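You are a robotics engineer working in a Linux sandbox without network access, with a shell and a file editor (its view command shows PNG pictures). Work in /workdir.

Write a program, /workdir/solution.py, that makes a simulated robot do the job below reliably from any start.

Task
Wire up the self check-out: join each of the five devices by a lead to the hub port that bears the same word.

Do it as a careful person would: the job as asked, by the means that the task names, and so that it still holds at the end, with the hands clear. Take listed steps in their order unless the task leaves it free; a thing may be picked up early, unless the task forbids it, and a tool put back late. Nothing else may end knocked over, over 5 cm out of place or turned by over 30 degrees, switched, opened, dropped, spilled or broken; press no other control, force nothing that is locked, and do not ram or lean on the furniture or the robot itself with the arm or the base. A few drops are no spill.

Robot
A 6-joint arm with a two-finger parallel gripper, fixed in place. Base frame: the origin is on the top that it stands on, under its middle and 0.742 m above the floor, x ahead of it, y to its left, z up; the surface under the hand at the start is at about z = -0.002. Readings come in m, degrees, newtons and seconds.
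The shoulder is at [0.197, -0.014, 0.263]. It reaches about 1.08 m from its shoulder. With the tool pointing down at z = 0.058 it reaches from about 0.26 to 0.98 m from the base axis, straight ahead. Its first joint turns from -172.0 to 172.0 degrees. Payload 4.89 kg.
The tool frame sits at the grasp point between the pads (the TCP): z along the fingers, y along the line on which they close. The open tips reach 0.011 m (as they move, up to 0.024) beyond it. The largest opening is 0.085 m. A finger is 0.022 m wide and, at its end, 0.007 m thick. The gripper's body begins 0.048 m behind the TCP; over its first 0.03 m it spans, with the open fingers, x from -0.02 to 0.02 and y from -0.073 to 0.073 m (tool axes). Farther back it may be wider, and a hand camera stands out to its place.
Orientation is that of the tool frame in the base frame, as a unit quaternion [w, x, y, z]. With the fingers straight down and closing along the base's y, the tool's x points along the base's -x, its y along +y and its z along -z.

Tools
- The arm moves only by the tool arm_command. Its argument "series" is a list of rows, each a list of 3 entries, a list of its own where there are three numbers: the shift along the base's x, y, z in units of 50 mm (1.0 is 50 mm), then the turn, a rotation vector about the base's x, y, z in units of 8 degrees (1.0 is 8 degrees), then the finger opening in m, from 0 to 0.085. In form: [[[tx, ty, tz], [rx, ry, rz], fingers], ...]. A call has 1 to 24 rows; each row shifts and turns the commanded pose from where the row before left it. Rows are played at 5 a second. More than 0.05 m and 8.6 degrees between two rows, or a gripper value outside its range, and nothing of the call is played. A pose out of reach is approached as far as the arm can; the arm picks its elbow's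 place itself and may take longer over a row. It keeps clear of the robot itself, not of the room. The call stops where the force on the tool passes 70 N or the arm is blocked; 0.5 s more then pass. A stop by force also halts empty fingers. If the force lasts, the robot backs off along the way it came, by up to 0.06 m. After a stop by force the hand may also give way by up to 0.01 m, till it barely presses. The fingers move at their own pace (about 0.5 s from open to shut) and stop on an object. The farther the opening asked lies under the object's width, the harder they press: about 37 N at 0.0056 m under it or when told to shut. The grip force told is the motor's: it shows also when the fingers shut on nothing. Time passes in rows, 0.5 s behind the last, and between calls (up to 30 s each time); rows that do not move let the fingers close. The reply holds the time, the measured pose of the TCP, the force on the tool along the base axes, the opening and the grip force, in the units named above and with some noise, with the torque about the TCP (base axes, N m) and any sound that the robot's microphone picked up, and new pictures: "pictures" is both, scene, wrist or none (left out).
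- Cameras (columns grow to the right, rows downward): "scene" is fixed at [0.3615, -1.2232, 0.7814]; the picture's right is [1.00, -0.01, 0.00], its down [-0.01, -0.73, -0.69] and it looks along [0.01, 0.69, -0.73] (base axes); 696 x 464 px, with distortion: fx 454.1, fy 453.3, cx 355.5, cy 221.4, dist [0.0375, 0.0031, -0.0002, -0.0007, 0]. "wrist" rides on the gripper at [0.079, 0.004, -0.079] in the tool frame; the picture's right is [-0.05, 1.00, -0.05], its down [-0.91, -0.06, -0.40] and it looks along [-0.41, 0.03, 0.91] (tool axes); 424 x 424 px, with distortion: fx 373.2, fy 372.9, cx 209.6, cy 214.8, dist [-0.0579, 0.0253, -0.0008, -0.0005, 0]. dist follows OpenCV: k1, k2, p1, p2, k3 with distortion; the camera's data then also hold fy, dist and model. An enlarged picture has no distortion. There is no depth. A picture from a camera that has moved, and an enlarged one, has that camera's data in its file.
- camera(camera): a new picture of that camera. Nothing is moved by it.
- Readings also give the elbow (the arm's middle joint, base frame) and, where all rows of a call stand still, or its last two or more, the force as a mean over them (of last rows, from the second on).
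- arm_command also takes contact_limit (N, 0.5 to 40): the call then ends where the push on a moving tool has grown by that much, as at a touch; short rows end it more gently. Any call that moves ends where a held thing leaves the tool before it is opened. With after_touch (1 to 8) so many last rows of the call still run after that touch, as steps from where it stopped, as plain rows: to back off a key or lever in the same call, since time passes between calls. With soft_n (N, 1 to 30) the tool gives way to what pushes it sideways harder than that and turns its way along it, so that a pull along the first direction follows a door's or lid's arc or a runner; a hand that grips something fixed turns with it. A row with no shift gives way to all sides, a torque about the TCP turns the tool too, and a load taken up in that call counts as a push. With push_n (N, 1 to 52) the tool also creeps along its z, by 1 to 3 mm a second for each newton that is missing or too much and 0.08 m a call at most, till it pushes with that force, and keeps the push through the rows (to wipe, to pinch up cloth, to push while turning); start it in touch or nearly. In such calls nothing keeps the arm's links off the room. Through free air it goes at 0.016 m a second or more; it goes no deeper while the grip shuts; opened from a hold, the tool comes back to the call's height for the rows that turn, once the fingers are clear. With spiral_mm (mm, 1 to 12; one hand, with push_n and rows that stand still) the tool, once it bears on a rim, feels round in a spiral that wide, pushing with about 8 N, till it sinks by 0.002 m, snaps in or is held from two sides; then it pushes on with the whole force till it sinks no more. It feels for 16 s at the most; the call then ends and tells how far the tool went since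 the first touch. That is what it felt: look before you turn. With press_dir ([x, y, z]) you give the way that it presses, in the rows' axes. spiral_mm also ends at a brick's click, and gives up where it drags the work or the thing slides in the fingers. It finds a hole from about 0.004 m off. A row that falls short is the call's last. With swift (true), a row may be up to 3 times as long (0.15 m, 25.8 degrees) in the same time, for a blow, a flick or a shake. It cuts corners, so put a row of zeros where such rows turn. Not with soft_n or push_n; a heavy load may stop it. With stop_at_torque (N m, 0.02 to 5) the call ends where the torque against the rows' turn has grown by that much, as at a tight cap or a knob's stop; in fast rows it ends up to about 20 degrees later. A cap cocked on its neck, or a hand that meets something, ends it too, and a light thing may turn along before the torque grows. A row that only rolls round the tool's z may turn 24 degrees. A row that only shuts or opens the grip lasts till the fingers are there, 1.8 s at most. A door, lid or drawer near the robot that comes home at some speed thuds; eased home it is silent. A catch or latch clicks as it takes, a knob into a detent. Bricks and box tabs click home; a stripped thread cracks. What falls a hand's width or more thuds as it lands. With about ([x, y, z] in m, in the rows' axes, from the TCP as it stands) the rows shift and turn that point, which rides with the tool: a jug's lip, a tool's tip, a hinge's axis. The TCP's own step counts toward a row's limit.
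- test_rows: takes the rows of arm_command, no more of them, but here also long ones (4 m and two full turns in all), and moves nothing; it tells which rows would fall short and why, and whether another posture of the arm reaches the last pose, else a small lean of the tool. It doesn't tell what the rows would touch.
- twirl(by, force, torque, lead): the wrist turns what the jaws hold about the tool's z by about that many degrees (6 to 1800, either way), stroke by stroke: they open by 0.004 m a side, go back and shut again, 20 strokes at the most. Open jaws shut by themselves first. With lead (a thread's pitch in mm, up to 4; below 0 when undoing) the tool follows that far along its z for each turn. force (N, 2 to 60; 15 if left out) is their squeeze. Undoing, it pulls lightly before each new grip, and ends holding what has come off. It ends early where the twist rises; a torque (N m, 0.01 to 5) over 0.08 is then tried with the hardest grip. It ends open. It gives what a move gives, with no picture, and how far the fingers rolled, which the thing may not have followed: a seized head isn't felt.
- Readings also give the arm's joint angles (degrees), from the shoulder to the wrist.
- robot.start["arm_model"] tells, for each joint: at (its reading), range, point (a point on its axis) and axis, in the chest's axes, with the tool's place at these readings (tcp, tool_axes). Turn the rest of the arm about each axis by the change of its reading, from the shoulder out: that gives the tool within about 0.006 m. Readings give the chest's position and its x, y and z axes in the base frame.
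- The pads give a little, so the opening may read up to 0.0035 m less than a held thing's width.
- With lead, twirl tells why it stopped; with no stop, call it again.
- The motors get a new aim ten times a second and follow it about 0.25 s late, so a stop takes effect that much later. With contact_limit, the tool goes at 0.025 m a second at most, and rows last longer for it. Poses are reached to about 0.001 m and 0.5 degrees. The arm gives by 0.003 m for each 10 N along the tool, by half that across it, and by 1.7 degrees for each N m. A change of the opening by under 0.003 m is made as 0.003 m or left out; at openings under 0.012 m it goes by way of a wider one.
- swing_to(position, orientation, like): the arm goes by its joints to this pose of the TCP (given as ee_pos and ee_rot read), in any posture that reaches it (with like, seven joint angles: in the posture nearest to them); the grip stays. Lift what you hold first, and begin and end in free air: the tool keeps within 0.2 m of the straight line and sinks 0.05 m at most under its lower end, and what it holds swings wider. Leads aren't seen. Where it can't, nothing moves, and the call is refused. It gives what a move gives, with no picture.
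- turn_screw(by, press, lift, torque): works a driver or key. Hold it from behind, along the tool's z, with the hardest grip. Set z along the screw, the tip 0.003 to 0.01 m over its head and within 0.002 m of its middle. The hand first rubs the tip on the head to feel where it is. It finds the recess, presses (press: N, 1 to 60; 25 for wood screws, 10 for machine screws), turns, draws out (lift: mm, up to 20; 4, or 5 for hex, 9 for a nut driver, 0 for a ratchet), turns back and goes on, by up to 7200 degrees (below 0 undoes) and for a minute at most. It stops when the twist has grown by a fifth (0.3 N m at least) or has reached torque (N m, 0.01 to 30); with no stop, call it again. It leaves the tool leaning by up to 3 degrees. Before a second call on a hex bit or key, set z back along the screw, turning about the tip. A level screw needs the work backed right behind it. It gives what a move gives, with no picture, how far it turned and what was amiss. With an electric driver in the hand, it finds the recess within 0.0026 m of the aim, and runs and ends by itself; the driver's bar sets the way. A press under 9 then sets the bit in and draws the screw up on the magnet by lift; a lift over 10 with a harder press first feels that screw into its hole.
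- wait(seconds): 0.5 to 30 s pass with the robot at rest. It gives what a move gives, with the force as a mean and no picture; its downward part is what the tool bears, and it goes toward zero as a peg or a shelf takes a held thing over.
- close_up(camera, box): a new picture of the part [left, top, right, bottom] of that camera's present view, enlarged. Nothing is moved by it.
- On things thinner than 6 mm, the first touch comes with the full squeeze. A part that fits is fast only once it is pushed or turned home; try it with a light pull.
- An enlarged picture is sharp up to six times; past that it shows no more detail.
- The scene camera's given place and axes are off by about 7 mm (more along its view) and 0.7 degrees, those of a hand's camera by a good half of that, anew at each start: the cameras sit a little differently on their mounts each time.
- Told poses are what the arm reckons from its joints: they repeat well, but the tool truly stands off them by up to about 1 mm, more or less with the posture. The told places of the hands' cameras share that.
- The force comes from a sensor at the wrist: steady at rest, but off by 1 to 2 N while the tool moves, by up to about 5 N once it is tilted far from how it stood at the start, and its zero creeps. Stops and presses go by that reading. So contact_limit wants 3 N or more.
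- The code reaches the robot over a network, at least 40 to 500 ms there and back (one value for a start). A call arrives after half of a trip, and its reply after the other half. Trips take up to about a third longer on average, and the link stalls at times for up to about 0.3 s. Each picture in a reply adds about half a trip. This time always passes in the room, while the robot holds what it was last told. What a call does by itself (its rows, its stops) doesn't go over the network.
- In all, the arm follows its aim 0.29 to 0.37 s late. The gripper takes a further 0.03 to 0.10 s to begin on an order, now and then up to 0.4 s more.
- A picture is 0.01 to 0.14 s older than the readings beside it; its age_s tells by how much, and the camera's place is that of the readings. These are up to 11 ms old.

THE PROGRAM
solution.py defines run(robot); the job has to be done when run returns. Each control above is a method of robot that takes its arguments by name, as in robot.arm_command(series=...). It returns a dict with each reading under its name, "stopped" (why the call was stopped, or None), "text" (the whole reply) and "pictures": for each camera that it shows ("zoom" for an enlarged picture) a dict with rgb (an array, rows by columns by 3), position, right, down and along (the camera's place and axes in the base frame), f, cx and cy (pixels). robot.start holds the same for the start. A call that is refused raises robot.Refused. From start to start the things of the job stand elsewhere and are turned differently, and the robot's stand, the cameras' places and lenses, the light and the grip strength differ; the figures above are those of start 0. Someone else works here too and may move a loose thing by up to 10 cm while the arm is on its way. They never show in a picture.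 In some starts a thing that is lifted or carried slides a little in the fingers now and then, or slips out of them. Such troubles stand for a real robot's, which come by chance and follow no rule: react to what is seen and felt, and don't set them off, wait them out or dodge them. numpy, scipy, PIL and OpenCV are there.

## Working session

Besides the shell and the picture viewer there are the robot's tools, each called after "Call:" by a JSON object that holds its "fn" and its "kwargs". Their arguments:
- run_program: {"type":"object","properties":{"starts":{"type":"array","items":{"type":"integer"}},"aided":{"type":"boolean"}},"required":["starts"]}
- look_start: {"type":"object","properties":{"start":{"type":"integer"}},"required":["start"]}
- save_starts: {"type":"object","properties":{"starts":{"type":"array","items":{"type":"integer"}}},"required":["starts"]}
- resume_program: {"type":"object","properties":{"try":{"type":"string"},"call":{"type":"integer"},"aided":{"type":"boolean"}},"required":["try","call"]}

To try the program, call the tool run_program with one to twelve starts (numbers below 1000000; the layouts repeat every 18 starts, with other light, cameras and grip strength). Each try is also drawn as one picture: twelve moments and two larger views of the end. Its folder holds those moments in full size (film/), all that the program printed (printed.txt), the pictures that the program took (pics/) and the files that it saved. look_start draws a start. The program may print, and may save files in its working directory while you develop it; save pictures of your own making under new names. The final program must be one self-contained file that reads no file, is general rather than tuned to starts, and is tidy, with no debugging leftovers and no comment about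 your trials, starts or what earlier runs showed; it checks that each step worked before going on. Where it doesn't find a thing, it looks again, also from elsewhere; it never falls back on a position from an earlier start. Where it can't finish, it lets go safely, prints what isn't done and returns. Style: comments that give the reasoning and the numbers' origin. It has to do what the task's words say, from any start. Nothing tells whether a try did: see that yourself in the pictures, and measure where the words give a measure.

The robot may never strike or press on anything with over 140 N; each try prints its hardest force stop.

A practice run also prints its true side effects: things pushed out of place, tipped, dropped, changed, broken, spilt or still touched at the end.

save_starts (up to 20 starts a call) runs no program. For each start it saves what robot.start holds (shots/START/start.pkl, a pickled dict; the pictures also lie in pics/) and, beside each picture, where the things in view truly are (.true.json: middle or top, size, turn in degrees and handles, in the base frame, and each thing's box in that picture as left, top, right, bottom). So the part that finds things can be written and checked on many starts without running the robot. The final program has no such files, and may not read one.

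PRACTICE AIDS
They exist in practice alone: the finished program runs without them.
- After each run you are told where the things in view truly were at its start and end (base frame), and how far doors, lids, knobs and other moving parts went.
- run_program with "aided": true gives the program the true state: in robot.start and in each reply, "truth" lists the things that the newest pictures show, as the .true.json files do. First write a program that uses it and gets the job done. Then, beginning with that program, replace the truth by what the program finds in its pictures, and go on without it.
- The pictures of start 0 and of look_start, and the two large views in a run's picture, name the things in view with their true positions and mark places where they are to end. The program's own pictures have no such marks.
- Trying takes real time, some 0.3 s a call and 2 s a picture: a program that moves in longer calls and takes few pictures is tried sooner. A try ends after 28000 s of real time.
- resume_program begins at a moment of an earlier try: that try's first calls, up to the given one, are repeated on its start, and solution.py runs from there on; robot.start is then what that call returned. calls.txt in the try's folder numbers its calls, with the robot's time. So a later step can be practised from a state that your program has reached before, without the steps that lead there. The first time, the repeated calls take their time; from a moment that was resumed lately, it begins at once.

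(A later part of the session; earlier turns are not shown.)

```bash
cd /workdir && cat src/a_head.py src/b_arm.py
```

```text
import copy
import itertools
from collections import namedtuple

import cv2
import numpy as np
from scipy import ndimage, optimize, spatial
from scipy.spatial.transform import Rotation

UP = np.array([0.0, 0.0, 1.0])
MM = 0.001


# ---------------------------------------------------------------- geometry

def unit(v):
    v = np.asarray(v, float)
    return v / np.linalg.norm(v, axis=-1, keepdims=True)


def turn(axis, degrees):
    """Rotation matrix of so many degrees about an axis."""
    return Rotation.from_rotvec(unit(axis) * np.radians(degrees)).as_matrix()


def from_rotvec(v):
    return Rotation.from_rotvec(v).as_matrix()


def to_rotvec(rot):
    return Rotation.from_matrix(rot).as_rotvec()


def angle_between(a, b):
    return np.degrees(np.arccos(np.clip(unit(a) @ unit(b), -1, 1)))


class Pose:
    """A frame: its origin p and its axes, the columns of R."""

    def __init__(self, p=(0, 0, 0), rot=np.eye(3)):
        self.p, self.R = np.array(p, float), np.array(rot, float)

    def __matmul__(self, other):
        return Pose(self.p + self.R @ other.p, self.R @ other.R)

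    def inverse(self):
        return Pose(-self.R.T @ self.p, self.R.T)

    def out(self, points):
        """Points given in this frame, told in its parent frame."""
        return np.asarray(points, float) @ self.R.T + self.p

    def into(self, points):
        """Points given in the parent frame, told in this one."""
        return (np.asarray(points, float) - self.p) @ self.R

    def shifted(self, by):
        return Pose(self.p + by, self.R)


def level_pose(p, heading):
    """A frame with z up whose x points along the heading (degrees)."""
    return Pose(p, turn(UP, heading))


def heading_of(direction):
    return np.degrees(np.arctan2(direction[1], direction[0]))


def pose_of(reply):
    w, x, y, z = reply["ee_rot"]
    return Pose(reply["ee_pos"], Rotation.from_quat([x, y, z, w]).as_matrix())


def grid(frame, first, second, axes=(0, 1)):
    """Base-frame points of a grid laid along two axes of a frame."""
    return (frame.p + np.asarray(first)[:, None, None] * frame.R[:, axes[0]]
            + np.asarray(second)[None, :, None] * frame.R[:, axes[1]])


class View:
    """A picture with the camera that took it."""

    def __init__(self, picture, correction=Pose()):
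        self.rgb = picture["rgb"].astype(np.float32)
        self.focal = np.array([picture["f"], picture.get("fy", picture["f"])])
        self.centre = np.array([picture["cx"], picture["cy"]])
        self.dist = np.array(picture.get("dist", np.zeros(5)), float)
        axes = np.column_stack([picture[k] for k in ("right", "down", "along")])
        self.told = Pose(picture["position"], Rotation.from_matrix(axes).as_matrix())
        self.pose = self.told @ correction
        self.fingers = np.zeros(self.rgb.shape[:2], np.uint8)

    def project(self, points):
        """Pixels (column, row) of points; far outside for those not in front of the lens."""
        local = self.pose.into(points)
        depth = np.maximum(local[..., 2], 1e-6)
        x, y = local[..., 0] / depth, local[..., 1] / depth
        k1, k2, p1, p2, k3 = self.dist
        r2 = np.minimum(x * x + y * y, 1.2)     # the lens model holds inside the picture only
        gain = 1 + r2 * (k1 + r2 * (k2 + r2 * k3))
        x, y = np.clip(x, -9, 9), np.clip(y, -9, 9)
        bent = np.stack([x * gain + 2 * p1 * x * y + p2 * (r2 + 2 * x * x),
                         y * gain + 2 * p2 * x * y + p1 * (r2 + 2 * y * y)], -1)
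        return bent * self.focal + self.centre

    def local_rays(self, pixels):
        """Unit directions of pixels in the camera's own frame."""
        flat = (np.reshape(pixels, (-1, 1, 2)) - self.centre) / self.focal
        flat = cv2.undistortPoints(flat, np.eye(3), self.dist)[:, 0]
        return unit(np.column_stack([flat, np.ones(len(flat))]))

    def shows(self, points, margin=0):
        pixels = self.project(points)
        size = np.array(self.rgb.shape[1::-1])
        return np.all((pixels >= margin) & (pixels <= size - 1 - margin), -1)

    def sees(self, points):
        """Which of a 2-D array of points are in the picture and not where the fingers are."""
        return self.shows(points, 3) & (self.sample(points, self.fingers) == 0)

    def sample(self, points, image=None):
        """The picture (or an image made from it) at a 2-D array of points."""
        return cv2.remap(self.rgb if image is None else image,
                         self.project(points).astype(np.float32), None,
                         cv2.INTER_LINEAR, borderMode=cv2.BORDER_REPLICATE)


# ---------------------------------------------------------------- the arm

OPEN = 0.085
TIP = 0.024             # how far the nearly shut fingers reach beyond the TCP
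LEAD_ROOM = 0.04        # the empty hand travels at least this far over the table, clear of the leads
PAD_HALF = 0.011        # half a finger's width
DOWN = np.diag([-1.0, 1.0, -1.0])       # the tool in a level frame: fingers down, closing along y, the camera behind


class Trouble(Exception):
    """A step did not work."""


def box_distance(points, low, high):
    """Distance of points from an axis-parallel box, below zero inside it."""
    beyond = np.maximum(np.asarray(low) - points, points - np.asarray(high))
    return np.linalg.norm(np.maximum(beyond, 0), axis=-1) + np.minimum(beyond.max(-1), 0)


def device_boxes(right, left):
    """Boxes that hold any of the devices: one for the housing, one for aerials or paper farther back."""
    return [((0, right, -1), (0.2, left, 0.1)), ((0.045, right + 0.015, -1), (0.2, left - 0.015, 0.17))]


def hand_outline(opening):
    """Balls (x, y, z, radius in the tool frame) at the corners of the hand. The pads may come 4 mm nearer than the rest."""
    gap = opening / 2
    corners = [(PAD_HALF, gap + 0.007, TIP, -0.004), (0.014, gap + 0.028, -0.018, 0), (0.02, gap + 0.01, -0.035, 0),
               (0.008, 0.068, -0.065, 0.005)]
    balls = [(a * x, b * y, z, r) for x, y, z, r in corners for a in (-1, 1) for b in (-1, 1)]
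    balls += [(-0.054, y, z, 0) for y in (-0.018, 0.018) for z in (-0.083, -0.122)]
    return np.array(balls + [(0.086, 0, -0.097, 0.025), (0, 0, -0.125, 0.04), (0, 0, -0.18, 0.042)])


class Kinematics:
    """Closed-form joint angles of the arm, elbow up, and its clearance.

    The wrist has two postures: it sets the hand off from the forearm's end outward (1) or inward (-1).
    """

    def __init__(self, start):
        model = start["arm_model"]
        point = np.array(model["point"]) + start["chest position"]
        across = np.array(model["axis"][1])
        self.pivot = point[0]
        self.upper_side, self.fore_side, self.wrist_side = (point[[1, 3, 5]] - point[0]) @ across
        self.upper = np.linalg.norm(np.cross(point[3] - point[1], across))
        self.fore = np.linalg.norm(point[4] - point[3])
        self.wrist, self.hand = np.abs(np.array(model["axis"][5:]) @ np.subtract(model["tcp"], model["point"][5]))
        self.ranges = np.delete(np.array(model["range"]), 2, 0)
        self.posture = 1
        self.table = 0.0
        self.row = None         # frame at the foot of the housings' fronts: x into them, y along them to the left
        self.housings = device_boxes(-0.55, 0.55)

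    def in_posture(self, posture):
        other = copy.copy(self)
        other.posture = posture
        return other

    def solve(self, p, rot):
        """For n tool poses: the joint angles, the degrees left to the nearest limit, the links as balls."""
        z = rot[:, :, 2]
        centre = p - self.hand * z - self.pivot
        radius = np.hypot(centre[:, 0], centre[:, 1])
        swing = np.arctan2(centre[:, 1], centre[:, 0]) - np.arcsin(np.minimum(self.wrist_side / radius, 1))
        ahead = np.stack([np.cos(swing), np.sin(swing), 0 * swing], -1)
        across = np.cross(UP, ahead)
        sideways = np.sum(z * across, -1)
        outward = unit(np.cross(z, across))
        axis = self.posture * outward
        end = centre - self.wrist * axis
        out, high = np.sum(end * ahead, -1), end[:, 2]
        cosine = (out ** 2 + high ** 2 - self.upper ** 2 - self.fore ** 2) / (2 * self.upper * self.fore)
        bend = np.arccos(np.clip(cosine, -1, 1))
        lift = np.arctan2(out, high) - np.arctan2(self.fore * np.sin(bend), self.upper + self.fore * np.cos(bend))
        nod = lift + bend + np.arctan2(outward[:, 2], np.sum(outward * ahead, -1)) - np.pi * (self.posture < 0)
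        roll = np.arctan2(np.sum(rot[:, :, 1] * axis, -1), -np.sum(rot[:, :, 0] * axis, -1))
        joints = np.degrees(np.stack([swing, lift, bend, nod, self.posture * np.arccos(sideways), roll], -1))
        spare = np.minimum(joints - self.ranges[:, 0], self.ranges[:, 1] - joints).min(-1)
        # Near its three singular postures the arm follows badly: those count as limits too.
        spare = np.min([spare, joints[:, 2] - 12, 70 - np.abs(np.abs(joints[:, 4]) - 90),
                        (radius - self.wrist_side - 0.03) * 500], 0)

        elbow = self.upper * (np.sin(lift)[:, None] * ahead + np.cos(lift)[:, None] * UP)
        forearm_end = end + (self.fore_side - self.wrist_side) * across
        forearm_start = elbow + self.fore_side * across
        upper_arm = [self.upper_side * across + k * elbow for k in np.linspace(0, 1, 7)]
        forearm = [forearm_start + k * (forearm_end - forearm_start) for k in np.linspace(0, 1, 7)]
        return joints, spare, np.stack(upper_arm + forearm + [end, centre], 1) + self.pivot

    def forward(self, joints):
        """Tool places and axes for n sets of joint angles."""
        swing, lift, bend, nod, tilt, roll = np.radians(joints).T[..., None]
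        ahead = np.hstack([np.cos(swing), np.sin(swing), 0 * swing])
        across = np.cross(UP, ahead)

        def leaning(angle):
            return np.sin(angle) * ahead + np.cos(angle) * UP
        axis = leaning(lift + bend - nod + np.pi / 2)
        z = np.sin(tilt) * np.cross(across, axis) + np.cos(tilt) * across
        x = -np.cos(roll) * axis - np.sin(roll) * np.cross(z, axis)
        p = (self.pivot + self.wrist_side * across + self.upper * leaning(lift) + self.fore * leaning(lift + bend)
             + self.wrist * axis + self.hand * z)
        return p, np.stack([x, np.cross(z, x), z], -1)

    def joint_way(self, start, goal):
        """Tool poses, each one row from the last, while all joints turn evenly."""
        count = 1
        while True:
            p, rot = self.forward(np.linspace(start, goal, count + 1))
            spins = np.linalg.norm(to_rotvec(rot[1:] @ rot[:-1].swapaxes(1, 2)), axis=1)
            longest = max(np.linalg.norm(np.diff(p, axis=0), axis=1).max() / 0.048, np.degrees(spins.max()) / 8.3,
                          np.abs(goal - start).max() / count / 12)
            if longest <= 1:
                return [Pose(*pair) for pair in zip(p[1:], rot[1:])]
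            count = int(count * longest) + 1

    def check(self, poses, opening, working=False):
        """For each pose: the joint angles, the spare degrees, and the spare room (below zero is too near).

        A travelling hand keeps 20 mm from the room and stays over the leads. A working one may come within 4 mm.
        """
        p, rot = np.array([pose.p for pose in poses]), np.array([pose.R for pose in poses])
        joints, spare, links = self.solve(p, rot)
        outline = hand_outline(opening)
        hand = p[:, None] + np.einsum("nij,kj->nki", rot, outline[:, :3])
        balls = np.concatenate([hand, links[:, 7:]], 1)

        room = [balls[..., 2] - self.table - (0 if working else LEAD_ROOM)]
        if self.row is not None:
            local = self.row.into(balls)
            room += [box_distance(local, *box) for box in self.housings] + [0.27 - local[..., 0]]     # and the wall
        room = np.min(room, 0) - np.concatenate([outline[:, 3], [0.065] * 9]) - (0.004 if working else 0.02)

        # The robot's own parts, as large as test_rows shows that it takes them, and 8 mm more.
        stand = np.min([box_distance(balls, (-0.14, -0.215, -1), (0.153, 0.14, 0.105)),         # its plate
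                        np.linalg.norm(balls[..., :2] - (-0.1, -0.146), axis=-1) - 0.035,       # the post on it
                        box_distance(balls, self.pivot - 0.2 * UP, self.pivot) - 0.07], 0)      # the arm's foot
        stand -= np.concatenate([outline[:, 3], [0.077] * 7, [0.06] * 2])
        limbs = np.linalg.norm(hand[:, :, None] - links[:, None, :14], axis=-1)
        limbs -= outline[:, 3, None] + np.repeat([0.085, 0.043], 7)
        return joints, spare, np.min([room.min(1), stand.min(1) - 0.008, limbs.min((1, 2)) - 0.008], 0)

    def workable(self, poses, opening=0.024):
        """Can the arm work through these poses, without its wrist flipping round between two of them?"""
        joints, spare, room = self.check(poses, opening, working=True)
        return spare.min() > 2 and room.min() > 0 and np.abs(np.diff(joints, axis=0)).max(initial=0) < 60

    def clear_of(self, pose, opening):
        """The nearest pose to a working one from which the hand may travel."""
        shifts = sorted(itertools.product((0, -0.02, -0.04), (0, -0.03, 0.03), (0, 0.02, 0.04, 0.07, 0.1, 0.14)),
                        key=np.linalg.norm)
        poses = [pose.shifted(self.row.R @ by) for by in shifts]
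        _, spare, room = self.check(poses, opening)
        return poses[np.argmax(np.minimum(room, 0) + np.minimum(spare - 2, 0))]


def straight(start, goal, step=0.04, degrees=7.5):
    """Poses along the straight way, without the start."""
    spin = to_rotvec(goal.R @ start.R.T)
    count = int(max(np.linalg.norm(goal.p - start.p) / step, np.degrees(np.linalg.norm(spin)) / degrees)) + 1
    parts = np.arange(1, count + 1)[:, None] / count
    return [Pose(p, rot @ start.R) for p, rot in zip(start.p + parts * (goal.p - start.p), from_rotvec(parts * spin))]


def through(poses, **pace):
    """Poses along straight ways from the first pose through the others."""
    return [pose for a, b in zip(poses, poses[1:]) for pose in straight(a, b, **pace)]


class Arm:
    """Moves the robot and takes its pictures."""

    def __init__(self, robot):
        self.robot = robot
        self.kin = Kinematics(robot.start)
        self.snaps = 0
        self.note(robot.start)
        self.opening = min(self.width, OPEN)
        self.correction = Pose()
        self.lens = View(robot.camera(camera="wrist")["pictures"]["wrist"])
        self.told_mount = self.pose.inverse() @ self.lens.told

    def note(self, reply):
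        self.pose = pose_of(reply)
        self.force = np.array(reply["ft_force"])
        self.width = reply["grip_width"]
        self.snaps += "snap" in reply.get("text", "").partition("heard:")[2]
        self.joints = np.delete(np.array(reply["joint angles"]), 2)
        self.kin.posture = np.sign(self.joints[4])
        return reply

    @property
    def mount(self):
        return self.told_mount @ self.correction

    def play(self, poses, opening=None, **options):
        """Run through the poses, a row for each; ends early where the robot stops."""
        self.opening = self.opening if opening is None else opening
        rows = [[((b.p - a.p) / 0.05).tolist(), (np.degrees(to_rotvec(b.R @ a.R.T)) / 8).tolist(), float(self.opening)]
                for a, b in zip([self.pose] + poses, poses)]
        for first in range(0, len(rows), 24):
            reply = self.note(self.robot.arm_command(series=rows[first:first + 24], **options))
            if reply["stopped"]:
                break
        return reply

    def line(self, goal, step=0.04, **options):
        return self.play(straight(self.pose, goal, step), **options)

    def shift(self, by, step=0.04, **options):
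        return self.line(self.pose.shifted(by), step, **options)

    def grip(self, opening):
        return self.play([self.pose], opening)

    def resting_force(self):
        self.play([self.pose] * 2)
        return self.force

    def settle_at(self, goal):
        """Take out the millimetre by which a long move misses."""
        for _ in range(2):
            if (np.linalg.norm(goal.p - self.pose.p) > 0.25 * MM
                    or np.degrees(np.linalg.norm(to_rotvec(goal.R @ self.pose.R.T))) > 0.25):
                self.line(goal)

    def way_to(self, goal, opening):
        """A clear way for the empty hand, by the joints: direct, else with the shoulder and elbow raised."""
        (here, there), _, at_ends = self.kin.check([self.pose, goal], opening)
        for shoulder, elbow in ((0, 0), (4, 0), (4, 8), (12, 0), (0, 20), (12, 15), (-10, 35), (25, 10), (10, 40)):
            raised = np.array([0, -shoulder, -elbow, -shoulder - elbow, 0, 0])
            for stops in ([here, (here + there) / 2 + raised, there], [here, here + raised, there + raised, there]):
                way = [pose for pair in zip(stops, stops[1:]) for pose in self.kin.joint_way(*pair)]
                if self.kin.check(way, opening)[2].min() > np.clip(at_ends.min(), -0.004, 0.003) - 0.003:
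                    return way
        raise Trouble("no clear way")

    def go_to(self, goal, opening):
        """Travel with the empty hand. Out of tight places and into them it goes straight and slowly."""
        wider = max(opening, self.opening)
        start, end = self.kin.clear_of(self.pose, wider), self.kin.clear_of(goal, opening)
        if np.any(start.p != self.pose.p):
            self.line(start, 0.02)
        way = self.way_to(end, opening) + [end]         # the row that stands still lets the arm come to rest
        if np.any(end.p != goal.p):
            way += straight(end, goal, 0.015) + [goal]
        self.play(way, opening)
        if np.linalg.norm(self.pose.p - goal.p) > 0.006:
            raise Trouble("the arm fell short")

    def set_posture(self, posture):
        """Turn the wrist over if need be, high over the table before the hub, at a pose that both postures reach."""
        if posture != self.kin.posture:
            swing = self.kin.check([self.kin.row @ Pose([-0.1, 0, 0.25], DOWN)], 0)[0][0, 0]
            pose = Pose(*(part[0] for part in self.kin.forward([[swing, 20, 105, 150, 90, -90]])))
            self.go_to(pose, self.opening)
            joints = self.kin.in_posture(posture).check([pose], 0)[0][0]
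            self.note(self.robot.swing_to(position=pose.p.tolist(),
                                          orientation=np.roll(Rotation.from_matrix(pose.R).as_quat(), 1).tolist(),
                                          like=np.insert(joints, 2, 0).tolist()))
            if posture != self.kin.posture:
                raise Trouble("the wrist did not turn over")

    def aim_camera(self, target, stations, rolls=range(0, 360, 20), opening=OPEN):
        """Aim the hand camera at a point, if it can be done. Stations are (offset of the camera from the point, cost)."""
        poses, costs = [], []
        hand = self.mount.inverse()
        spins = [Pose(rot=turn(UP, roll)) @ hand for roll in rolls]
        for offset, cost in stations:
            along = -unit(offset)
            right = unit(np.cross(self.kin.row.R[:, 0] + 0.5 * UP, along))
            camera = Pose(target + offset, np.column_stack([right, np.cross(along, right), along]))
            poses += [camera @ spin for spin in spins]
            costs += [cost] * len(spins)
        joints, spare, clearance = self.kin.check(poses, opening)
        travel = np.abs(joints - self.joints)
        costs = np.array(costs) + (travel.max(1) + travel.mean(1)) / 200
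        downward = np.array([pose.R[2, 2] < -0.3 for pose in poses])
        usable = np.flatnonzero((spare > 4) & (clearance > 0) & downward)
        for index in usable[np.argsort(costs[usable])][:8]:
            try:
                self.go_to(poses[index], opening)
                return True
            except Trouble:
                continue
        return False

    def scene_picture(self):
        return View(self.robot.camera(camera="scene")["pictures"]["scene"])

    def hand_view(self, picture):
        """A picture of the hand camera, with the fingers marked in it."""
        view = View(picture, self.correction)
        tip = np.interp(self.width, (0.02, 0.05, OPEN), (TIP, 0.021, 0.011))
        for side in (-1, 1):
            corners = [(x, side * (self.width / 2 + y), z) for x in (-PAD_HALF, PAD_HALF)
                       for y, z in ((0, tip), (0.007, tip), (0.013, tip - 0.006), (0, -0.03), (0.03, -0.02))]
            cv2.fillConvexPoly(view.fingers, cv2.convexHull(view.project(self.pose.out(corners)).astype(np.int32)), 255)
        view.fingers = ndimage.maximum_filter(view.fingers, 2 * int(view.focal[0] / 200) + 1)       # 0.6 mm more
        return view

    def picture(self):
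        return self.hand_view(self.robot.camera(camera="wrist")["pictures"]["wrist"])

    def close_up(self, target, width):
        """An enlarged picture of about so many metres round a point."""
        self.lens.pose = self.pose @ self.mount
        size = self.lens.rgb.shape[0]
        half = int(np.clip(self.lens.focal[0] * width / 2 / self.lens.pose.into(target)[2], size / 12, size / 2))
        u, v = np.clip(self.lens.project(target), half, size - half).astype(int).tolist()
        reply = self.robot.close_up(camera="wrist", box=[u - half, v - half, u + half, v + half])
        return self.hand_view(reply["pictures"]["zoom"])


def stations(frame, distance, elevation, bearing=0):
    """Camera places round the wanted one; bearing 0 looks along the frame's x. Costs grow with the deviation."""
    def offset(rise, side):
        return frame.R @ turn(UP, side) @ [-np.cos(np.radians(rise)), 0, np.sin(np.radians(rise))]
    wanted = offset(elevation, bearing)
    found = []
    for rise, side, stretch in itertools.product((-30, -20, -10, 0, 10, 20), (0, -15, 15, -30, 30, -60, 60, -90, 90),
                                                 (1, 0.8, 1.25, 1.6)):
        direction = offset(elevation + rise, bearing + side)
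        found.append((direction * distance * stretch, angle_between(direction, wanted) / 15 + 2 * abs(stretch - 1)))
    return found
```

```bash
cd /workdir && cat src/h_handle.py src/i_main.py
```

```text
# ---------------------------------------------------------------- handling a plug

PUSH_STEP = 1.5 * MM    # adds about 5 N where the plug does not move
STIFFNESS = 5000        # N/m: the arm gives by 2 mm for 10 N, about
# Where to try next, in mm sideways and upward, when the nose misses. A port draws it in from about 1.3 mm off.
PECKS = ((0, 0), (0, 1.8), (0, -1.8), (1.7, 0), (-1.7, 0), (1.7, 1.8), (-1.7, 1.8), (1.7, -1.8), (-1.7, -1.8),
         (0, 3.6), (0, -3.6), (3.2, 0), (-3.2, 0))


class Handling:
    """The moves with one plug. While it is held, grip is the tool's frame in the plug's."""

    def __init__(self, arm, lead):
        self.arm, self.lead = arm, lead
        self.grip = None

    @property
    def plug(self):
        return self.arm.pose @ self.grip.inverse()

    def view_of(self, plug):
        return self.arm.close_up(plug.out(self.lead.middle), 0.085)

    def move(self, poses):
        """Move with the plug, but not against a pull of its cord."""
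        for _ in range(3):
            stopped = self.arm.play(poses, contact_limit=7)["stopped"]
            if self.arm.width < 2 * MM:
                raise Trouble("the plug slipped out of the fingers")
            if not stopped:
                return
            poses = poses[np.argmin([np.linalg.norm(pose.out(-0.2 * UP) - self.arm.pose.out(-0.2 * UP)) for pose in poses]):]
        raise Trouble("something holds the plug back")

    def take(self, plug, grip, opening):
        """Grip a lying plug. It is looked at again just over it, since it may have been moved meanwhile."""
        arm, lead = self.arm, self.lead
        arm.go_to((plug @ grip).shifted(HOVER * UP), opening)
        arm.play(through([arm.pose] + [(plug @ grip).shifted(0.025 * UP)] * 2, step=0.015))
        # From behind, the camera tells well where the plug lies sideways, but not lengthwise.
        plug, quality = fit_plug([self.view_of(plug)], lead, plug, (0.15, 1.5, 0, 0, 0, 1), 2 * MM)
        if quality < 0.35:
            raise Trouble("the plug is not where it was")
        arm.settle_at((plug @ grip).shifted(0.014 * UP))
        if arm.line(plug @ grip, 0.003, contact_limit=4)["stopped"]:
            arm.shift(0.5 * MM * UP)
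        if arm.pose.p[2] - (plug @ grip).p[2] > 5 * MM:
            raise Trouble("a finger came down on something")
        arm.grip(0)
        if arm.width > lead.width + 2 * MM + lead.height * abs(grip.R[2, 1]):       # a cord beside it is caught too
            arm.grip(opening + 3 * MM)
            arm.settle_at((plug @ grip).shifted(4 * MM * UP))
            arm.grip(0)
        if arm.width < 2 * MM:
            raise Trouble("the fingers shut on nothing")
        self.grip = plug.inverse() @ arm.pose

    def carry(self, goal):
        self.move(carrying_way(self.arm.kin.row, self.lead, self.plug, goal, self.grip))

    def look_in_hand(self):
        """See how the plug sits now. Between the pads it can slide and pitch."""
        view = self.view_of(self.plug)
        plug, _ = fit_plug([view], self.lead, self.plug, (1.5, 0.5, 1, 0.1, 3, 0.5), 2 * MM)
        if edge_profiles(view, self.lead, plug, 0.4 * MM)[1].max(1).sum() < 1:
            raise Trouble("the plug sits askew in the fingers")
        self.grip = plug.inverse() @ self.arm.pose

    def push(self, port, as_far_as, zero):
        """Push in steps, giving way sideways, till the plug is so far in, or home, or stuck. Gives the last force."""
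        arm, trail, snaps, past_snap = self.arm, [], self.arm.snaps, 0
        force = np.zeros(3)
        while past_snap < 2 and len(trail) < 40:
            sideways = np.sign(force[1:]) * np.maximum(np.abs(force[1:]) - 1, 0) / STIFFNESS
            arm.shift(port.R @ [PUSH_STEP, *np.clip(sideways, -0.6 * MM, 0.6 * MM)])
            depth, force = port.into(self.plug.p)[0], (arm.force - zero) @ port.R
            past_snap += arm.snaps > snaps
            trail.append((depth, -force[0]))
            # A plug that goes in moves on as the push grows. One that stands on the housing does not.
            stuck = any(depth - earlier < 0.5 * MM and -force[0] - push > 7 for earlier, push in trail)
            if depth > as_far_as or -force[0] > 55 or stuck and depth < -self.lead.nose + 4 * MM:
                break
        return force

    def ease(self, port, zero):
        """Take the load off the hand, so that it does not spring when the fingers open."""
        for _ in range(5):
            force = (self.arm.force - zero) @ port.R
            if np.linalg.norm(force) < 2.5:
                return
            self.arm.shift(port.R @ force / STIFFNESS * 0.9)

    def insert(self, port, as_far_as):
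        """Bring the carried plug before a port and push it in. Gives whether it was heard to snap home."""
        arm, nose = self.arm, self.lead.nose
        self.carry(port)
        self.move([port @ Pose([-nose - 0.006, 0, 0]) @ self.grip] * 2)
        for count, (y, z) in enumerate(PECKS):
            if count % 3 == 0:
                self.look_in_hand()
            arm.settle_at(port @ Pose([-nose - 2 * MM, y * MM, z * MM]) @ self.grip)
            zero, snaps = arm.resting_force(), arm.snaps
            self.push(port, as_far_as, zero)
            entered = port.into(self.plug.p)[0] > -nose + 4 * MM
            self.ease(port, zero)
            if entered or arm.snaps > snaps:
                return arm.snaps > snaps
            arm.shift(-0.004 * port.R[:, 0])
        raise Trouble("the plug does not go into its port")

    def gap(self, port):
        """How far the plug's shoulder stands off the housing, as the camera sees it from where it is; None for no plug."""
        view = self.view_of(port)
        plug, quality = search_plug(view, self.lead, port @ Pose([-0.004, 0, 0]), (4, 0.9, 0.1, 0, 0.1, 0.1))
        return -port.into(plug.p)[0] if quality > 0.35 and self.lead.shows_at(plug, view) else None

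    def press_home(self, port):
        """Push on the plug's back, with the fingers round its relief: a stiff port wants more than the pads' friction."""
        arm, lead = self.arm, self.lead
        rot = port.R.T @ arm.pose.R
        arm.grip(lead.width + 0.01)
        self.grip = Pose([-lead.body, 0, 0] - rot @ (-PAD_HALF, 0, TIP), rot)
        arm.settle_at(port @ Pose([2 * MM - lead.nose, 0, 0]) @ self.grip)
        arm.grip(2 * lead.radii[0] - 1 * MM)
        zero = arm.resting_force()
        self.push(port, 3 * MM, zero)
        self.ease(port, zero)

    def release(self):
        """Open the fingers and draw them off, upward and a little away from the housings."""
        self.arm.grip(self.lead.width + 0.01)
        self.grip = None
        away = self.arm.pose.shifted(0.015 * UP - 0.025 * self.arm.pose.R[:, 2])
        self.arm.line(away if self.arm.kin.workable([away]) else self.arm.pose.shifted(0.04 * UP), 0.015)

    def lay_down(self, place):
        self.carry(place)
        self.arm.line(place @ self.grip, 0.005, contact_limit=5)
        self.release()

    def take_anew(self, port, grip):
        """Stand the plug half way in a port, which holds it, and draw it out again in another grip."""
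        arm = self.arm
        self.insert(port, -0.45 * self.lead.nose)
        plug = port @ Pose([port.into(self.plug.p)[0], 0, 0])
        arm.grip(0.028)
        self.grip = None
        arm.line(plug @ grip)
        arm.settle_at(plug @ grip)
        arm.grip(0)
        self.grip = grip
        arm.line(port @ Pose([-self.lead.nose - STAND_OFF, 0, 0]) @ grip, 0.003)

    def give_up(self):
        """After a mishap: set down what the fingers may hold, and get them clear."""
        if self.grip and self.arm.width > 2 * MM:
            row = self.arm.kin.row
            x, _, z = row.into(self.plug.p)
            self.arm.shift(min(0, -self.lead.nose - STAND_OFF - x) * row.R[:, 0], 0.005, contact_limit=20)
            self.arm.shift((self.lead.height / 2 - z) * UP, 0.005, contact_limit=5)
        self.release()


# ---------------------------------------------------------------- the job

# Looks for a lost plug, round the table before its port: (ahead, aside, distance, elevation, bearing).
SEARCH = [(ahead, aside, *station) for ahead, *station in (
    (-0.11, 0.33, 85, 0), (-0.07, 0.25, 50, 0), (-0.24, 0.3, 65, 180), (-0.12, 0.26, 50, 90), (-0.12, 0.26, 50, -90))
    for aside in (0, -0.15, 0.15)]


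class Wiring:
    """Keeps track of the ten plugs and works till all are in their ports."""

    def __init__(self, arm, pairs):
        self.arm, self.row = arm, arm.kin.row
        arm.kin.housings = housings(pairs, self.row)
        scale = np.ptp(self.row.into([on_hub.p for on_hub, _ in pairs])[:, 1]) / 0.192      # all sizes vary together
        pairs = sorted(pairs, key=lambda pair: np.linalg.norm(pair[0].p - pair[1].p))
        self.leads, self.ends = [Lead(name, scale) for name in LEADS], []
        for lead in self.leads:         # of two leads of a kind, the shorter gets the nearer device
            pair = next((pair for pair in pairs if pair[0].kind == lead.kind), None)
            if pair is None:
                raise Trouble(f"no ports fit the {lead.name} lead")
            pairs.remove(pair)
            frames = [Pose(port.p, self.row.R) for port in pair]
            self.ends += [End(arm.kin, lead, frame, frames[0]) for frame in frames]
        self.planner = Planner(arm.kin, self.ends)

    def plugs_in(self, view, lead, spot, radius):
        """The lying plugs of a lead that a picture shows, the plainest first. New ones are checked enlarged."""
        ends, found = [end for end in self.ends if end.lead is lead], []
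        fits = [fit_lying(view, lead, guess) for guess in plug_guesses(view, lead, spot, radius, self.row, 5)]
        for plug, quality in sorted(fits, key=lambda fit: -fit[1]):
            sight = unit(plug.out(lead.middle) - view.pose.p)
            in_port = any(np.linalg.norm(np.cross(end.port.out(lead.middle) - view.pose.p, sight)) < 0.015
                          for end in ends if end.seated)
            if quality < 0.55 or in_port or lead.apart(plug, found) < 0.012:
                continue
            if lead.apart(plug, [end.plug for end in ends]) > 2 * MM or np.linalg.norm(plug.p - spot) < 0.03:
                close = self.arm.close_up(plug.out(lead.middle), 0.088)
                plug, quality = fit_lying(close, lead, plug)
                if quality < 0.47 or not lead.shows_at(plug, close) or lead.apart(plug, found) < 0.012:
                    continue
            found.append(plug)
            if len(found) == sum(not end.seated for end in ends):
                break
        return found

    def look_at(self, spot, distance, elevation=85, bearing=0):
        """Look at a part of the table and bring what is known of the lying plugs up to date."""
        self.arm.set_posture(1)
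        if not self.arm.aim_camera(spot, stations(self.row, distance, elevation, bearing)):
            return
        view = self.arm.picture()
        for lead in self.leads:
            ends = [end for end in self.ends if end.lead is lead and not end.seated]
            if not ends:
                continue
            plugs = self.plugs_in(view, lead, spot, 0.6 * distance)
            plugs += [end.plug for end in ends
                      if end.plug and np.linalg.norm(end.plug.p - spot) > 0.03 and lead.apart(end.plug, plugs) > 0.02]
            plugs = plugs[:len(ends)]
            for end in ends:
                end.plug = None
            apart = [[np.sum((end.port.p - plug.p) ** 2) for plug in plugs] for end in ends]
            for a, b in zip(*optimize.linear_sum_assignment(apart)):        # this way no lead crosses itself
                ends[a].plug = plugs[b]

    def search(self):
        """Look for the plugs whose places are not known."""
        for end in self.ends:
            while not (end.seated or end.plug) and end.looks < len(SEARCH):
                ahead, aside, *station = SEARCH[end.looks]
                end.looks += 1
                self.look_at(self.row.out([ahead, self.row.into(end.port.p)[1] + aside, 0]), *station)

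    def carry_out(self, plan):
        end, hand = plan.end, Handling(self.arm, plan.end.lead)
        end.tries, end.looks = end.tries + 1, 0
        try:
            self.arm.set_posture(plan.posture)
            hand.take(end.plug, plan.grip, plan.opening)
            if plan.resting_place:
                hand.lay_down(plan.resting_place)
                end.plug = plan.resting_place
                return
            if end.regrip:
                hand.take_anew(end.first_port, end.regrip)
            if not hand.insert(end.port, 3 * MM):
                hand.press_home(end.port)
            hand.release()
            end.plug, end.seated = None, hand.gap(end.port) is not None
        except Trouble as trouble:
            print(f"{end.name}: {trouble}")
            if hand.grip:
                end.plug = level_pose([*hand.plug.p[:2], end.plug.p[2]], heading_of(hand.plug.R[:, 0]))
            hand.give_up()

    def step(self):
        """Get on with one plug. Gives False when there is nothing that can be done."""
        self.search()
        plan = self.planner.choose()
        if plan:
            spot = plan.end.plug.out(plan.end.lead.middle)
            self.look_at(spot, 0.24)            # cords drag plugs about, so the plan is made anew from a fresh look
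            plan = self.planner.choose(plan.end)
            if plan and np.linalg.norm(plan.end.plug.p - spot) < 0.03:
                self.carry_out(plan)
            return True
        return False

    def inspect(self, end):
        """Look at a plug in its port from above."""
        if self.arm.aim_camera(end.port.out(end.lead.middle), stations(self.row, 0.22, 70)):
            return Handling(self.arm, end.lead).gap(end.port)
```

```bash
cd /workdir && cat src/f_plugs.py src/g_grasp.py
```

```text
# ---------------------------------------------------------------- finding the plugs

# Lengths of the metal nose, the body and the strain relief, then the body's width and height, in mm.
PLUG_SIZES = {"usb": (9.0, 28.7, 10.3, 17.4, 10.3),
              "network": (13.0, 28.7, 10.3, 15.4, 12.3),
              "jack": (14.0, 28.7, 10.3, 11.4, 11.4)}
PLUG_ROUNDING = 1.85 * MM
RELIEF_RADII = (3.9 * MM, 2.65 * MM)

# For each colour of lead: its plugs' kind, and the ranges of hue (degrees), saturation and
# brightness (as a part of the table's) that it takes on in any light.
LEADS = {"grey": ("usb", (-60, 300), (0, 0.38), (0.42, 2.2)),
         "red": ("jack", (-18, 23), (0.55, 1), (0.45, 2)),
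         "blue": ("network", (188, 232), (0.42, 1), (0.4, 2)),
         "black": ("usb", (-60, 300), (0, 1), (0, 0.42)),
         "yellow": ("network", (32, 76), (0.5, 1), (0.65, 3))}
WOOD = ((15, 75), (0.25, 1), (0.15, 1))


def in_ranges(rgb, ranges, bright):
    hue, saturation, value = np.moveaxis(cv2.cvtColor(rgb, cv2.COLOR_RGB2HSV), -1, 0)
    values = ((hue + 60) % 360 - 60, saturation, value / bright)
    return np.all([(low <= v) & (v <= high) for v, (low, high) in zip(values, ranges)], 0)


class Lead:
    """A lead's looks and the shape of its plugs. A plug's frame lies where nose and body meet, x along the nose."""

    def __init__(self, name, scale):
        self.name = name
        self.kind, *self.colour = LEADS[name]
        self.nose, self.body, self.relief, self.width, self.height = np.array(PLUG_SIZES[self.kind]) * MM * scale
        self.middle = np.array([-self.body / 2, 0, 0])
        self.half = np.array([self.body, self.width, self.height]) / 2
        self.radii = np.array(RELIEF_RADII) * scale

    def has_colour(self, rgb, view):
        wood = view.rgb[in_ranges(view.rgb, WOOD, 255) & (view.fingers == 0)].max(-1)
        # The camera's own exposure brings a table to about 150; that and the wood itself are trusted alike.
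        return in_ranges(rgb, self.colour, np.sqrt(150 * np.percentile(np.append(wood, 150), 70)))

    def apart(self, plug, others):
        """How far a plug's middle is from the nearest of some others'."""
        return min((np.linalg.norm(plug.out(self.middle) - other.out(self.middle)) for other in others if other), default=1)

    def shows_at(self, plug, view):
        """Has a good part of the top of a plug with this frame the lead's colour?"""
        top = grid(plug @ Pose(self.middle + self.half * UP), *np.outer(self.half[:2], np.linspace(-0.7, 0.7, 7)))
        return self.has_colour(view.sample(top), view).mean() > 0.3

    def outline(self, eye):
        """The plug's outline as seen from a point of its own frame: points, directions along it, outward normals."""
        core, stretches = self.half - PLUG_ROUNDING, []
        for axis, sides in itertools.product(range(3), itertools.product((-1, 1), repeat=2)):
            corner = np.insert(sides, axis, 0)
            if np.sum(corner * (eye - self.middle) > core) == 1:        # just one of the edge's faces shows
                along = np.eye(3)[axis]
                normal = unit(np.cross(along, self.middle + corner * core - eye))
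                normal *= np.sign(normal @ corner)
                count = round(core[axis] / (1.3 * MM))
                stretches += [(self.middle + (corner + k * along) * core + PLUG_ROUNDING * normal, along, normal)
                              for k in (2 * np.arange(count) + 1) / count - 1]
        on_body = len(stretches)
        along = np.array([1.0, 0, 0])
        for side, k in itertools.product((-1, 1), (0.13, 0.37, 0.61, 0.85)):
            normal = side * unit(np.cross(along, eye))
            stretches.append((np.interp(k, (0, 1), self.radii) * normal - (self.body + k * self.relief) * along,
                              along, normal))
        points, along, normals = np.swapaxes(stretches, 0, 1)

        # Where the body and the relief overlap in the picture, no edge shows.
        sight = points[:, None] + unit(points - eye)[:, None] * np.arange(-25, 25, 1.5)[:, None] * MM
        over_body = box_distance(sight, self.middle - self.half, self.middle + self.half).min(1) < 0.5 * MM
        over_relief = box_distance(sight, (-self.body - 2 * self.relief, 0, 0), (-self.body, 0, 0)).min(1) < self.radii[0]
        shown = ~np.concatenate([over_relief[:on_body], over_body[on_body:]])
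        return points[shown], along[shown], normals[shown]


def shades(rgb):
    """Colours on a scale where light and shade count for less than hue."""
    colour = np.log(rgb + 25)
    return colour - 0.4 * colour.mean(-1, keepdims=True)


def plug_guesses(view, lead, spot, radius, row, count):
    """Frames of the likeliest plugs lying round a spot: even patches of their colour and size, unlike their rim."""
    span = np.arange(-radius - 0.03, radius + 0.03, MM)
    plane = grid(Pose([spot[0], spot[1], row.p[2] + lead.height / 2]), span, span)
    rgb = cv2.GaussianBlur(view.sample(plane), (0, 0), 0.8)
    likely = ndimage.minimum_filter(lead.has_colour(rgb, view), 4) & ndimage.minimum_filter(view.sees(plane), 15)
    at = np.argwhere((likely & (row.into(plane)[..., 0] < 0))[30:-30:2, 30:-30:2]) * 2 + 30
    if not len(at):
        return []
    colour, cells = shades(rgb).reshape(-1, 3), at @ (len(span), 1)
    inner, outer = lead.width / MM / 2 - 3.5, lead.width / MM / 2 + 4.5
    # Probes in mm from the body's middle: on the body and the relief; beside both, and on the nose.
    inside = [(x, y) for x in (-10, 0, 10) for y in (-inner, inner)] + [(-18, 0), (-22, 0)]
    outside = [(x, side * y) for x, y in ((-9, outer), (0, outer), (9, outer), (-21, 7), (20, 3)) for side in (-1, 1)]
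    headings, scores = np.arange(0, 360, 10), []
    for heading in headings:
        steps = np.round(np.array(inside + outside) @ turn(UP, heading)[:2, :2].T).astype(int) @ (len(span), 1)
        probes = colour[steps[:, None] + cells]
        flanks = probes[0:6:2].mean(0), probes[1:6:2].mean(0)       # one of them may be a side in the shade
        unlike = np.min([np.linalg.norm(probes - flank, axis=-1) for flank in flanks], 0)
        spread = unlike[:len(inside)].mean(0) + 0.1
        scores.append(np.mean(np.log(unlike[len(inside):] + 0.02), 0) - np.log(spread))
    best, which, guesses = np.max(scores, 0), np.argmax(scores, 0), []
    while len(guesses) < count and best.max() > -0.3:
        k = best.argmax()
        guesses.append(level_pose(plane[tuple(at[k])], headings[which[k]]) @ Pose(-lead.middle))
        best[np.linalg.norm(at - at[k], axis=1) < 14] = -np.inf
    return guesses


def edge_profiles(view, lead, plug, within):
    """How much like the plug's edge the picture is at offsets from each bit of the outline, and how the bits move.

    That edge is a sharp step, from a colour that is common just inside the outline to one common outside it.
    """
    points, along, normals = lead.outline(plug.into(view.pose.p))
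    seen = view.sees(plug.out(points)[None])[0]
    points, along, normals = points[seen], along[seen], normals[seen]
    pixel = np.linalg.norm(plug.p - view.pose.p) / view.focal[0]
    reach = int(2 * within / pixel) + 5
    offsets = np.arange(-reach, reach + 1) * pixel / 2
    strength = np.zeros((0, len(offsets) - 6))
    if seen.any():
        across = points[:, None] + np.append(offsets, np.array([-3, -1.5, 1.5, 4]) * MM)[:, None] * normals[:, None]
        colour = shades(np.mean([view.sample(plug.out(across + k * MM * along[:, None]))
                                 for k in np.linspace(-1, 1, 5)], 0))
        colour, inner, outer = np.split(colour, (-4, -2), 1)
        like_inner, like_outer = (((spatial.distance.cdist(colour.reshape(-1, 3), common.reshape(-1, 3), "sqeuclidean")
                                    + 0.05 ** 2) ** -2).sum(1).reshape(colour.shape[:2]) for common in (inner, outer))
        inward = like_inner / (like_inner + like_outer)
        step = np.linalg.norm(colour[:, 5:-1] - colour[:, 1:-5], axis=-1)
        sharp = step / (ndimage.maximum_filter1d(step, 7, axis=1) + 0.05)       # 0.05: about the step that grain and noise make
        strength = sharp * np.sqrt(np.maximum(inward[:, :-6] - inward[:, 6:], 0))
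    return offsets[3:-3], strength, np.hstack([normals, np.cross(points - lead.middle, normals)]), points


def moved_plug(lead, plug, change):
    """The plug shifted along, and turned (radians) about, its own axes through its middle."""
    return plug @ Pose(lead.middle + change[:3], from_rotvec(change[3:])) @ Pose(-lead.middle)


def rating(lead, points, strengths):
    """How well an outline shows, 0 to 1. Relief, back, sides and front count alike, the worst of them most."""
    part = np.digitize(points[:, 0], (-lead.body - 0.5 * MM, -lead.body + PLUG_ROUNDING, -PLUG_ROUNDING))
    fits = [strengths[part == k].mean(0) for k in np.unique(part)]
    return (np.mean(fits, 0) + np.min(fits, 0)) / 2 if len(fits) >= 2 else np.zeros(strengths.shape[1:])


def fit_quality(view, lead, plug):
    _, strength, _, points = edge_profiles(view, lead, plug, 0.4 * MM)
    return rating(lead, points, strength.max(1))


def fit_plug(views, lead, guess, doubt, within=3 * MM):
    """Draw the plug's outline onto the edges in some pictures. Gives its frame and how well it fits.

    The doubt tells how far off the guess may be: mm along and degrees about the plug's own axes.
    """
    doubt = np.array(doubt) * np.repeat([MM, np.radians(1)], 3)
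    change, plug = np.zeros(6), guess
    for blur in np.geomspace(within / 2, 0.25 * MM, 7):
        normal, pull = np.eye(6), -change
        for view in views:
            offsets, strength, moves, _ = edge_profiles(view, lead, plug, 3 * blur)
            weights = strength ** 4 * np.exp(-0.5 * (offsets / blur) ** 2) + 1e-9
            trust = weights.max(1, initial=0) / blur ** 2
            moves = moves * doubt
            normal += moves.T * trust @ moves
            pull += moves.T * trust @ (weights @ offsets / weights.sum(1))
        change = change + np.linalg.solve(normal, pull)
        plug = moved_plug(lead, guess, change * doubt)
    return plug, np.mean([fit_quality(view, lead, plug) for view in views])


def search_plug(view, lead, guess, doubt):
    """Fit a plug that may be farther off: first try a lattice of frames, out to twice the doubt."""
    changes = np.array(list(itertools.product(*[np.linspace(-2 * d, 2 * d, 17) if d >= 1 else [0] for d in doubt])))
    changes *= np.repeat([MM, np.radians(1)], 3)
    offsets, strength, moves, points = edge_profiles(view, lead, guess, 9 * MM)
    mesh = 0.5 * MM / (offsets[1] - offsets[0])         # edges are made as broad as the lattice's mesh
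    strength = ndimage.gaussian_filter1d(ndimage.maximum_filter1d(strength, 2 * int(mesh) + 1), mesh / 2)
    strengths = [np.interp(changes @ move, offsets, profile, 0, 0) for move, profile in zip(moves, strength)]
    best = rating(lead, points, np.reshape(strengths, (-1, len(changes)))).argmax()
    return fit_plug([view], lead, moved_plug(lead, guess, changes[best]), doubt, 2 * MM)


def fit_lying(view, lead, guess):
    """Fit a plug that lies flat on the table, whichever way round it points."""
    doubt = (4, 2, 0, 0, 0, 8)
    first = search_plug(view, lead, guess, doubt)
    # A nose that mirrors the plug's own colour draws the outline forward, so one try starts from farther back.
    others = (Pose([-5 * MM, 0, 0]), level_pose(2 * lead.middle, 180), level_pose(2 * lead.middle + [6 * MM, 0, 0], 180))
    return max([first] + [search_plug(view, lead, first[0] @ other, doubt) for other in others], key=lambda fit: fit[1])


# ---------------------------------------------------------------- choosing a grip

HOVER = 0.052           # the hand comes down on a plug from so high, and lifts it as far: over the plugs in the ports
MOST_TRIES = 8          # at one plug
STAND_OFF = 0.012       # a carried plug's nose keeps so far from the housings


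def side_grip(lead, lean, back=0, roll=0, skew=0):
    """The tool's frame in that of a lying plug. The hand leans back, rolls aside and is turned by so many degrees.

    The pads end 1 mm over the plug's underside and 4.5 mm behind its shoulder, which has to meet the housing,
    or so many mm farther back.
    """
    rot = turn(UP, skew) @ turn((1, 0, 0), roll) @ turn((0, 1, 0), -lean) @ DOWN
    low = PAD_HALF * abs(rot[2, 0]) + (lead.width / 2 + 0.009) * abs(rot[2, 1])
    tip = [-(4.5 + back) * MM - PAD_HALF * abs(rot[0, 0]), 0, 1 * MM - lead.height / 2 + low]
    return Pose(tip - TIP * rot[:, 2], rot)


def corner_grip(lean, back, roll):
    """The same for a plug that stands out of a port, taken across two opposite edges."""
    rot = turn((1, 0, 0), roll) @ turn((0, 1, 0), -lean) @ DOWN
    return Pose([-(18 + back) * MM, 0, 0] - 0.013 * rot[:, 2], rot)


def finger_points(opening):
    """Points all over the two fingers, in the tool frame. They are 7 mm thick at the tip, then 13 mm and more."""
    section = [(0, 24), (3.5, 24), (7, 24), (7, 21), (10, 18), (13, 18), (13, 12), (13, 5), (15, -3), (20, -10),
               (28, -18), (0, 18), (0, 12), (0, 5), (0, -3), (0, -10)]
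    return np.array([(x, side * (opening / 2 + y * MM), z * MM)
                     for x in np.linspace(-PAD_HALF, PAD_HALF, 7) for side in (-1, 1) for y, z in section])


def distance_from_plug(points, lead, plug):
    local = plug.into(points)
    nose = np.array(PORT_SIZES[lead.kind]) / 2
    return np.min([box_distance(local, lead.middle - lead.half, lead.middle + lead.half),
                   box_distance(local, (0, *-nose), (lead.nose, *nose)),
                   box_distance(local, (-lead.body - lead.relief, 0, 0), (-lead.body, 0, 0)) - lead.radii.mean()])


def fits_port(kin, lead, port, grip):
    """Can the arm bring a plug in this grip into the port with this frame, with 2 mm to spare on each side?"""
    return kin.workable([port @ Pose([x, y, 0]) @ grip for x in (-lead.nose - STAND_OFF, 0) for y in (-2 * MM, 2 * MM)])


def carrying_way(row, lead, plug, goal, grip):
    """Tool poses that take a plug up, away from the housings, and across to over a goal."""
    def raised(frame, most_x):
        x, _, z = row.into(frame.p)
        return frame.shifted(row.R @ [min(0, most_x - x), 0, HOVER + lead.height / 2 - z])
    limit = -lead.nose - STAND_OFF
    return through([frame @ grip for frame in (plug, raised(plug, 0), raised(plug, limit), raised(goal, limit))],
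                   step=0.02, degrees=5)


# Grips as (lean, back, roll, skew), the best first. A lean of 25 degrees keeps the hand well off the housings.
SQUARE_GRIPS = sorted(itertools.product(range(0, 50, 5), (0, 3, 6, 10)), key=lambda g: abs(g[0] - 25) / 20 + g[1] / 8)
CORNER_GRIPS = sorted(itertools.product(range(0, 50, 5), (0, 3, 7), (-30, 30)), key=lambda g: abs(g[0] - 20) / 20 + g[1] / 8)
# Good enough to lay a plug down elsewhere. From 26 mm back the pads pinch the strain relief, which takes more skew.
ROUGH_GRIPS = sorted(((lean, back, roll, skew + flip) for lean, back, roll, skew, flip in itertools.product(
    range(-40, 45, 5), (-6, 0, 12, 26), (0, -8, 8, -15, 15), (0, -15, 15, -40, 40), (0, 180))
    if (roll == 0 if back == 26 else abs(skew) < 20)),
    key=lambda g: abs(g[0]) / 50 + abs(g[1]) / 20 + abs(g[2]) / 9 + abs((g[3] + 90) % 180 - 90) / 25 + (g[3] > 90))

Plan = namedtuple("Plan", "cost end posture grip opening resting_place")


class End:
    """One end of a lead: its port, where its plug was last seen lying, and how the arm can get it in.

    A port too near for the outward wrist is served with the inward one. Where the arm reaches a port only with
    the hand rolled aside, the plug is first stood in the lead's port on the hub, to be taken anew from there.
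    """

    def __init__(self, kin, lead, port, hub_port):
        self.lead, self.port, self.first_port = lead, port, port
        self.name = f"the {lead.name} lead at {'the hub' if port is hub_port else 'its device'}"
        self.plug, self.seated, self.regrip = None, False, None
        self.tries = self.looks = 0
        for self.posture in (1, -1):
            self.grips = self.fitting_grips(kin.in_posture(self.posture))
            if self.grips:
                return
        self.posture, self.first_port = 1, hub_port
        for grip in itertools.starmap(corner_grip, CORNER_GRIPS):
            if fits_port(kin, lead, port, grip) and fits_port(kin, lead, hub_port, grip):
                self.regrip, self.grips = grip, self.fitting_grips(kin)
                return

    def fitting_grips(self, kin):
        grips = (side_grip(self.lead, *choice) for choice in SQUARE_GRIPS)
        return [grip for grip in grips if fits_port(kin, self.lead, self.first_port, grip)]

    def would_cover(self, plug):
        """Would this end, once in its port, hang over a lying plug and keep the fingers from it?"""
        x, y, _ = self.port.into(plug.out([(0, 0, 0), (-0.03, 0, 0)])).T
        return np.any((x > -0.06) & (np.abs(y) < 0.03))


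class Planner:
    """Chooses the end to go on with, and how to take its plug."""

    def __init__(self, kin, ends):
        self.kin, self.ends = kin, ends

    def room_around(self, end, points):
        """How far points keep from the other plugs, be they lying or in their ports."""
        others = [other for other in self.ends if other is not end and (other.seated or other.plug)]
        return min((distance_from_plug(points, other.lead, other.plug or other.port) for other in others), default=1)

    def opening_for(self, kin, end, plug, grip):
        """The widest opening, 8 mm over the plug's width at most, with which the hand can come down on it."""
        way = [(plug @ grip).shifted(z * UP) for z in np.linspace(0, HOVER, 3)]
        if kin.workable(way, end.lead.width + 3 * MM):
            for more, spare in ((8, 1.5), (5, 0.5), (3, 0)):
                opening = end.lead.width + more * MM
                fingers = np.vstack([pose.out(finger_points(opening)) for pose in way])
                if self.room_around(end, fingers) > spare * MM and kin.workable(way, opening):
                    return opening
        return None

    def straight_in(self, end, plug):
        """The plan that brings a plug from where it lies into its port, if there is one."""
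        kin = self.kin.in_posture(end.posture)
        for grip in end.grips:
            opening = self.opening_for(kin, end, plug, grip)
            if opening and kin.workable(carrying_way(kin.row, end.lead, plug, end.first_port, grip)):
                cost = 1 - (opening - end.lead.width) / (8 * MM) - 4 * (end.regrip is not None)
                return Plan(cost, end, end.posture, grip, opening, None)
        return None

    def resting_places(self, end):
        """Free places from which a plug can be brought straight in, the nearest first."""
        row, lead = self.kin.row, end.lead
        places = [row @ level_pose([x, row.into(end.plug.p)[1] + y, lead.height / 2], heading) for x, y, heading in
                  itertools.product((-0.04, -0.07, -0.1, -0.13), np.arange(-0.24, 0.25, 0.02), (0, -25, 25))]
        places.sort(key=lambda place: np.linalg.norm(place.p - end.plug.p) + np.linalg.norm(place.p - end.port.p) / 2
                    + angle_between(place.R[:, 0], end.plug.R[:, 0] + 2 * row.R[:, 0]) / 1000)
        for place in places:
            if (self.room_around(end, place.out(np.outer(np.linspace(-0.05, 0.01, 7), (1, 0, 0)))) > 0.028
                    and not any(other.would_cover(place) for other in self.ends if other is not end)
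                    and all(self.straight_in(end, place @ level_pose([-0.004, y, 0], twist))
                            for y, twist in itertools.product((-0.008, 0.008), (-6, 6)))):
                yield place

    def laying_aside(self, end):
        """The plan that lays an awkward plug down at a better place, if there is one."""
        places = list(itertools.islice(self.resting_places(end), 25))
        for posture, choice in itertools.product((1, -1), ROUGH_GRIPS):
            kin, grip = self.kin.in_posture(posture), side_grip(end.lead, *choice)
            opening = self.opening_for(kin, end, end.plug, grip)
            for place in places if opening else ():
                if kin.workable(carrying_way(kin.row, end.lead, end.plug, place, grip) + [place @ grip], opening):
                    return Plan(0, end, posture, grip, opening, place)
        return None

    def choose(self, favourite=None):
        """The next plan. Ends that go by way of the hub come first, while the ports beside theirs are empty.

        No plug goes in over one that still lies there.
        """
        lying = [end for end in self.ends if end.plug and end.grips and end.tries < MOST_TRIES]
        beneath = {end: [other for other in lying if other is not end and end.would_cover(other.plug)] for end in lying}
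        plans = {end: self.straight_in(end, end.plug) for end in lying}
        options = [(plans[end].cost + end.tries - (end is favourite), plans[end])
                   for end in lying if plans[end] and not beneath[end]]
        for end in lying:
            if not plans[end]:
                options.append((3 - 7 * (end.regrip is not None) + end.tries, end))
            elif beneath[end]:
                options += [(5 + other.tries, other) for other in beneath[end]] + [(20, plans[end])]
        for _, option in sorted(options, key=lambda pair: pair[0]):
            plan = option if isinstance(option, Plan) else self.laying_aside(option)
            if plan:
                return plan
        return None
```

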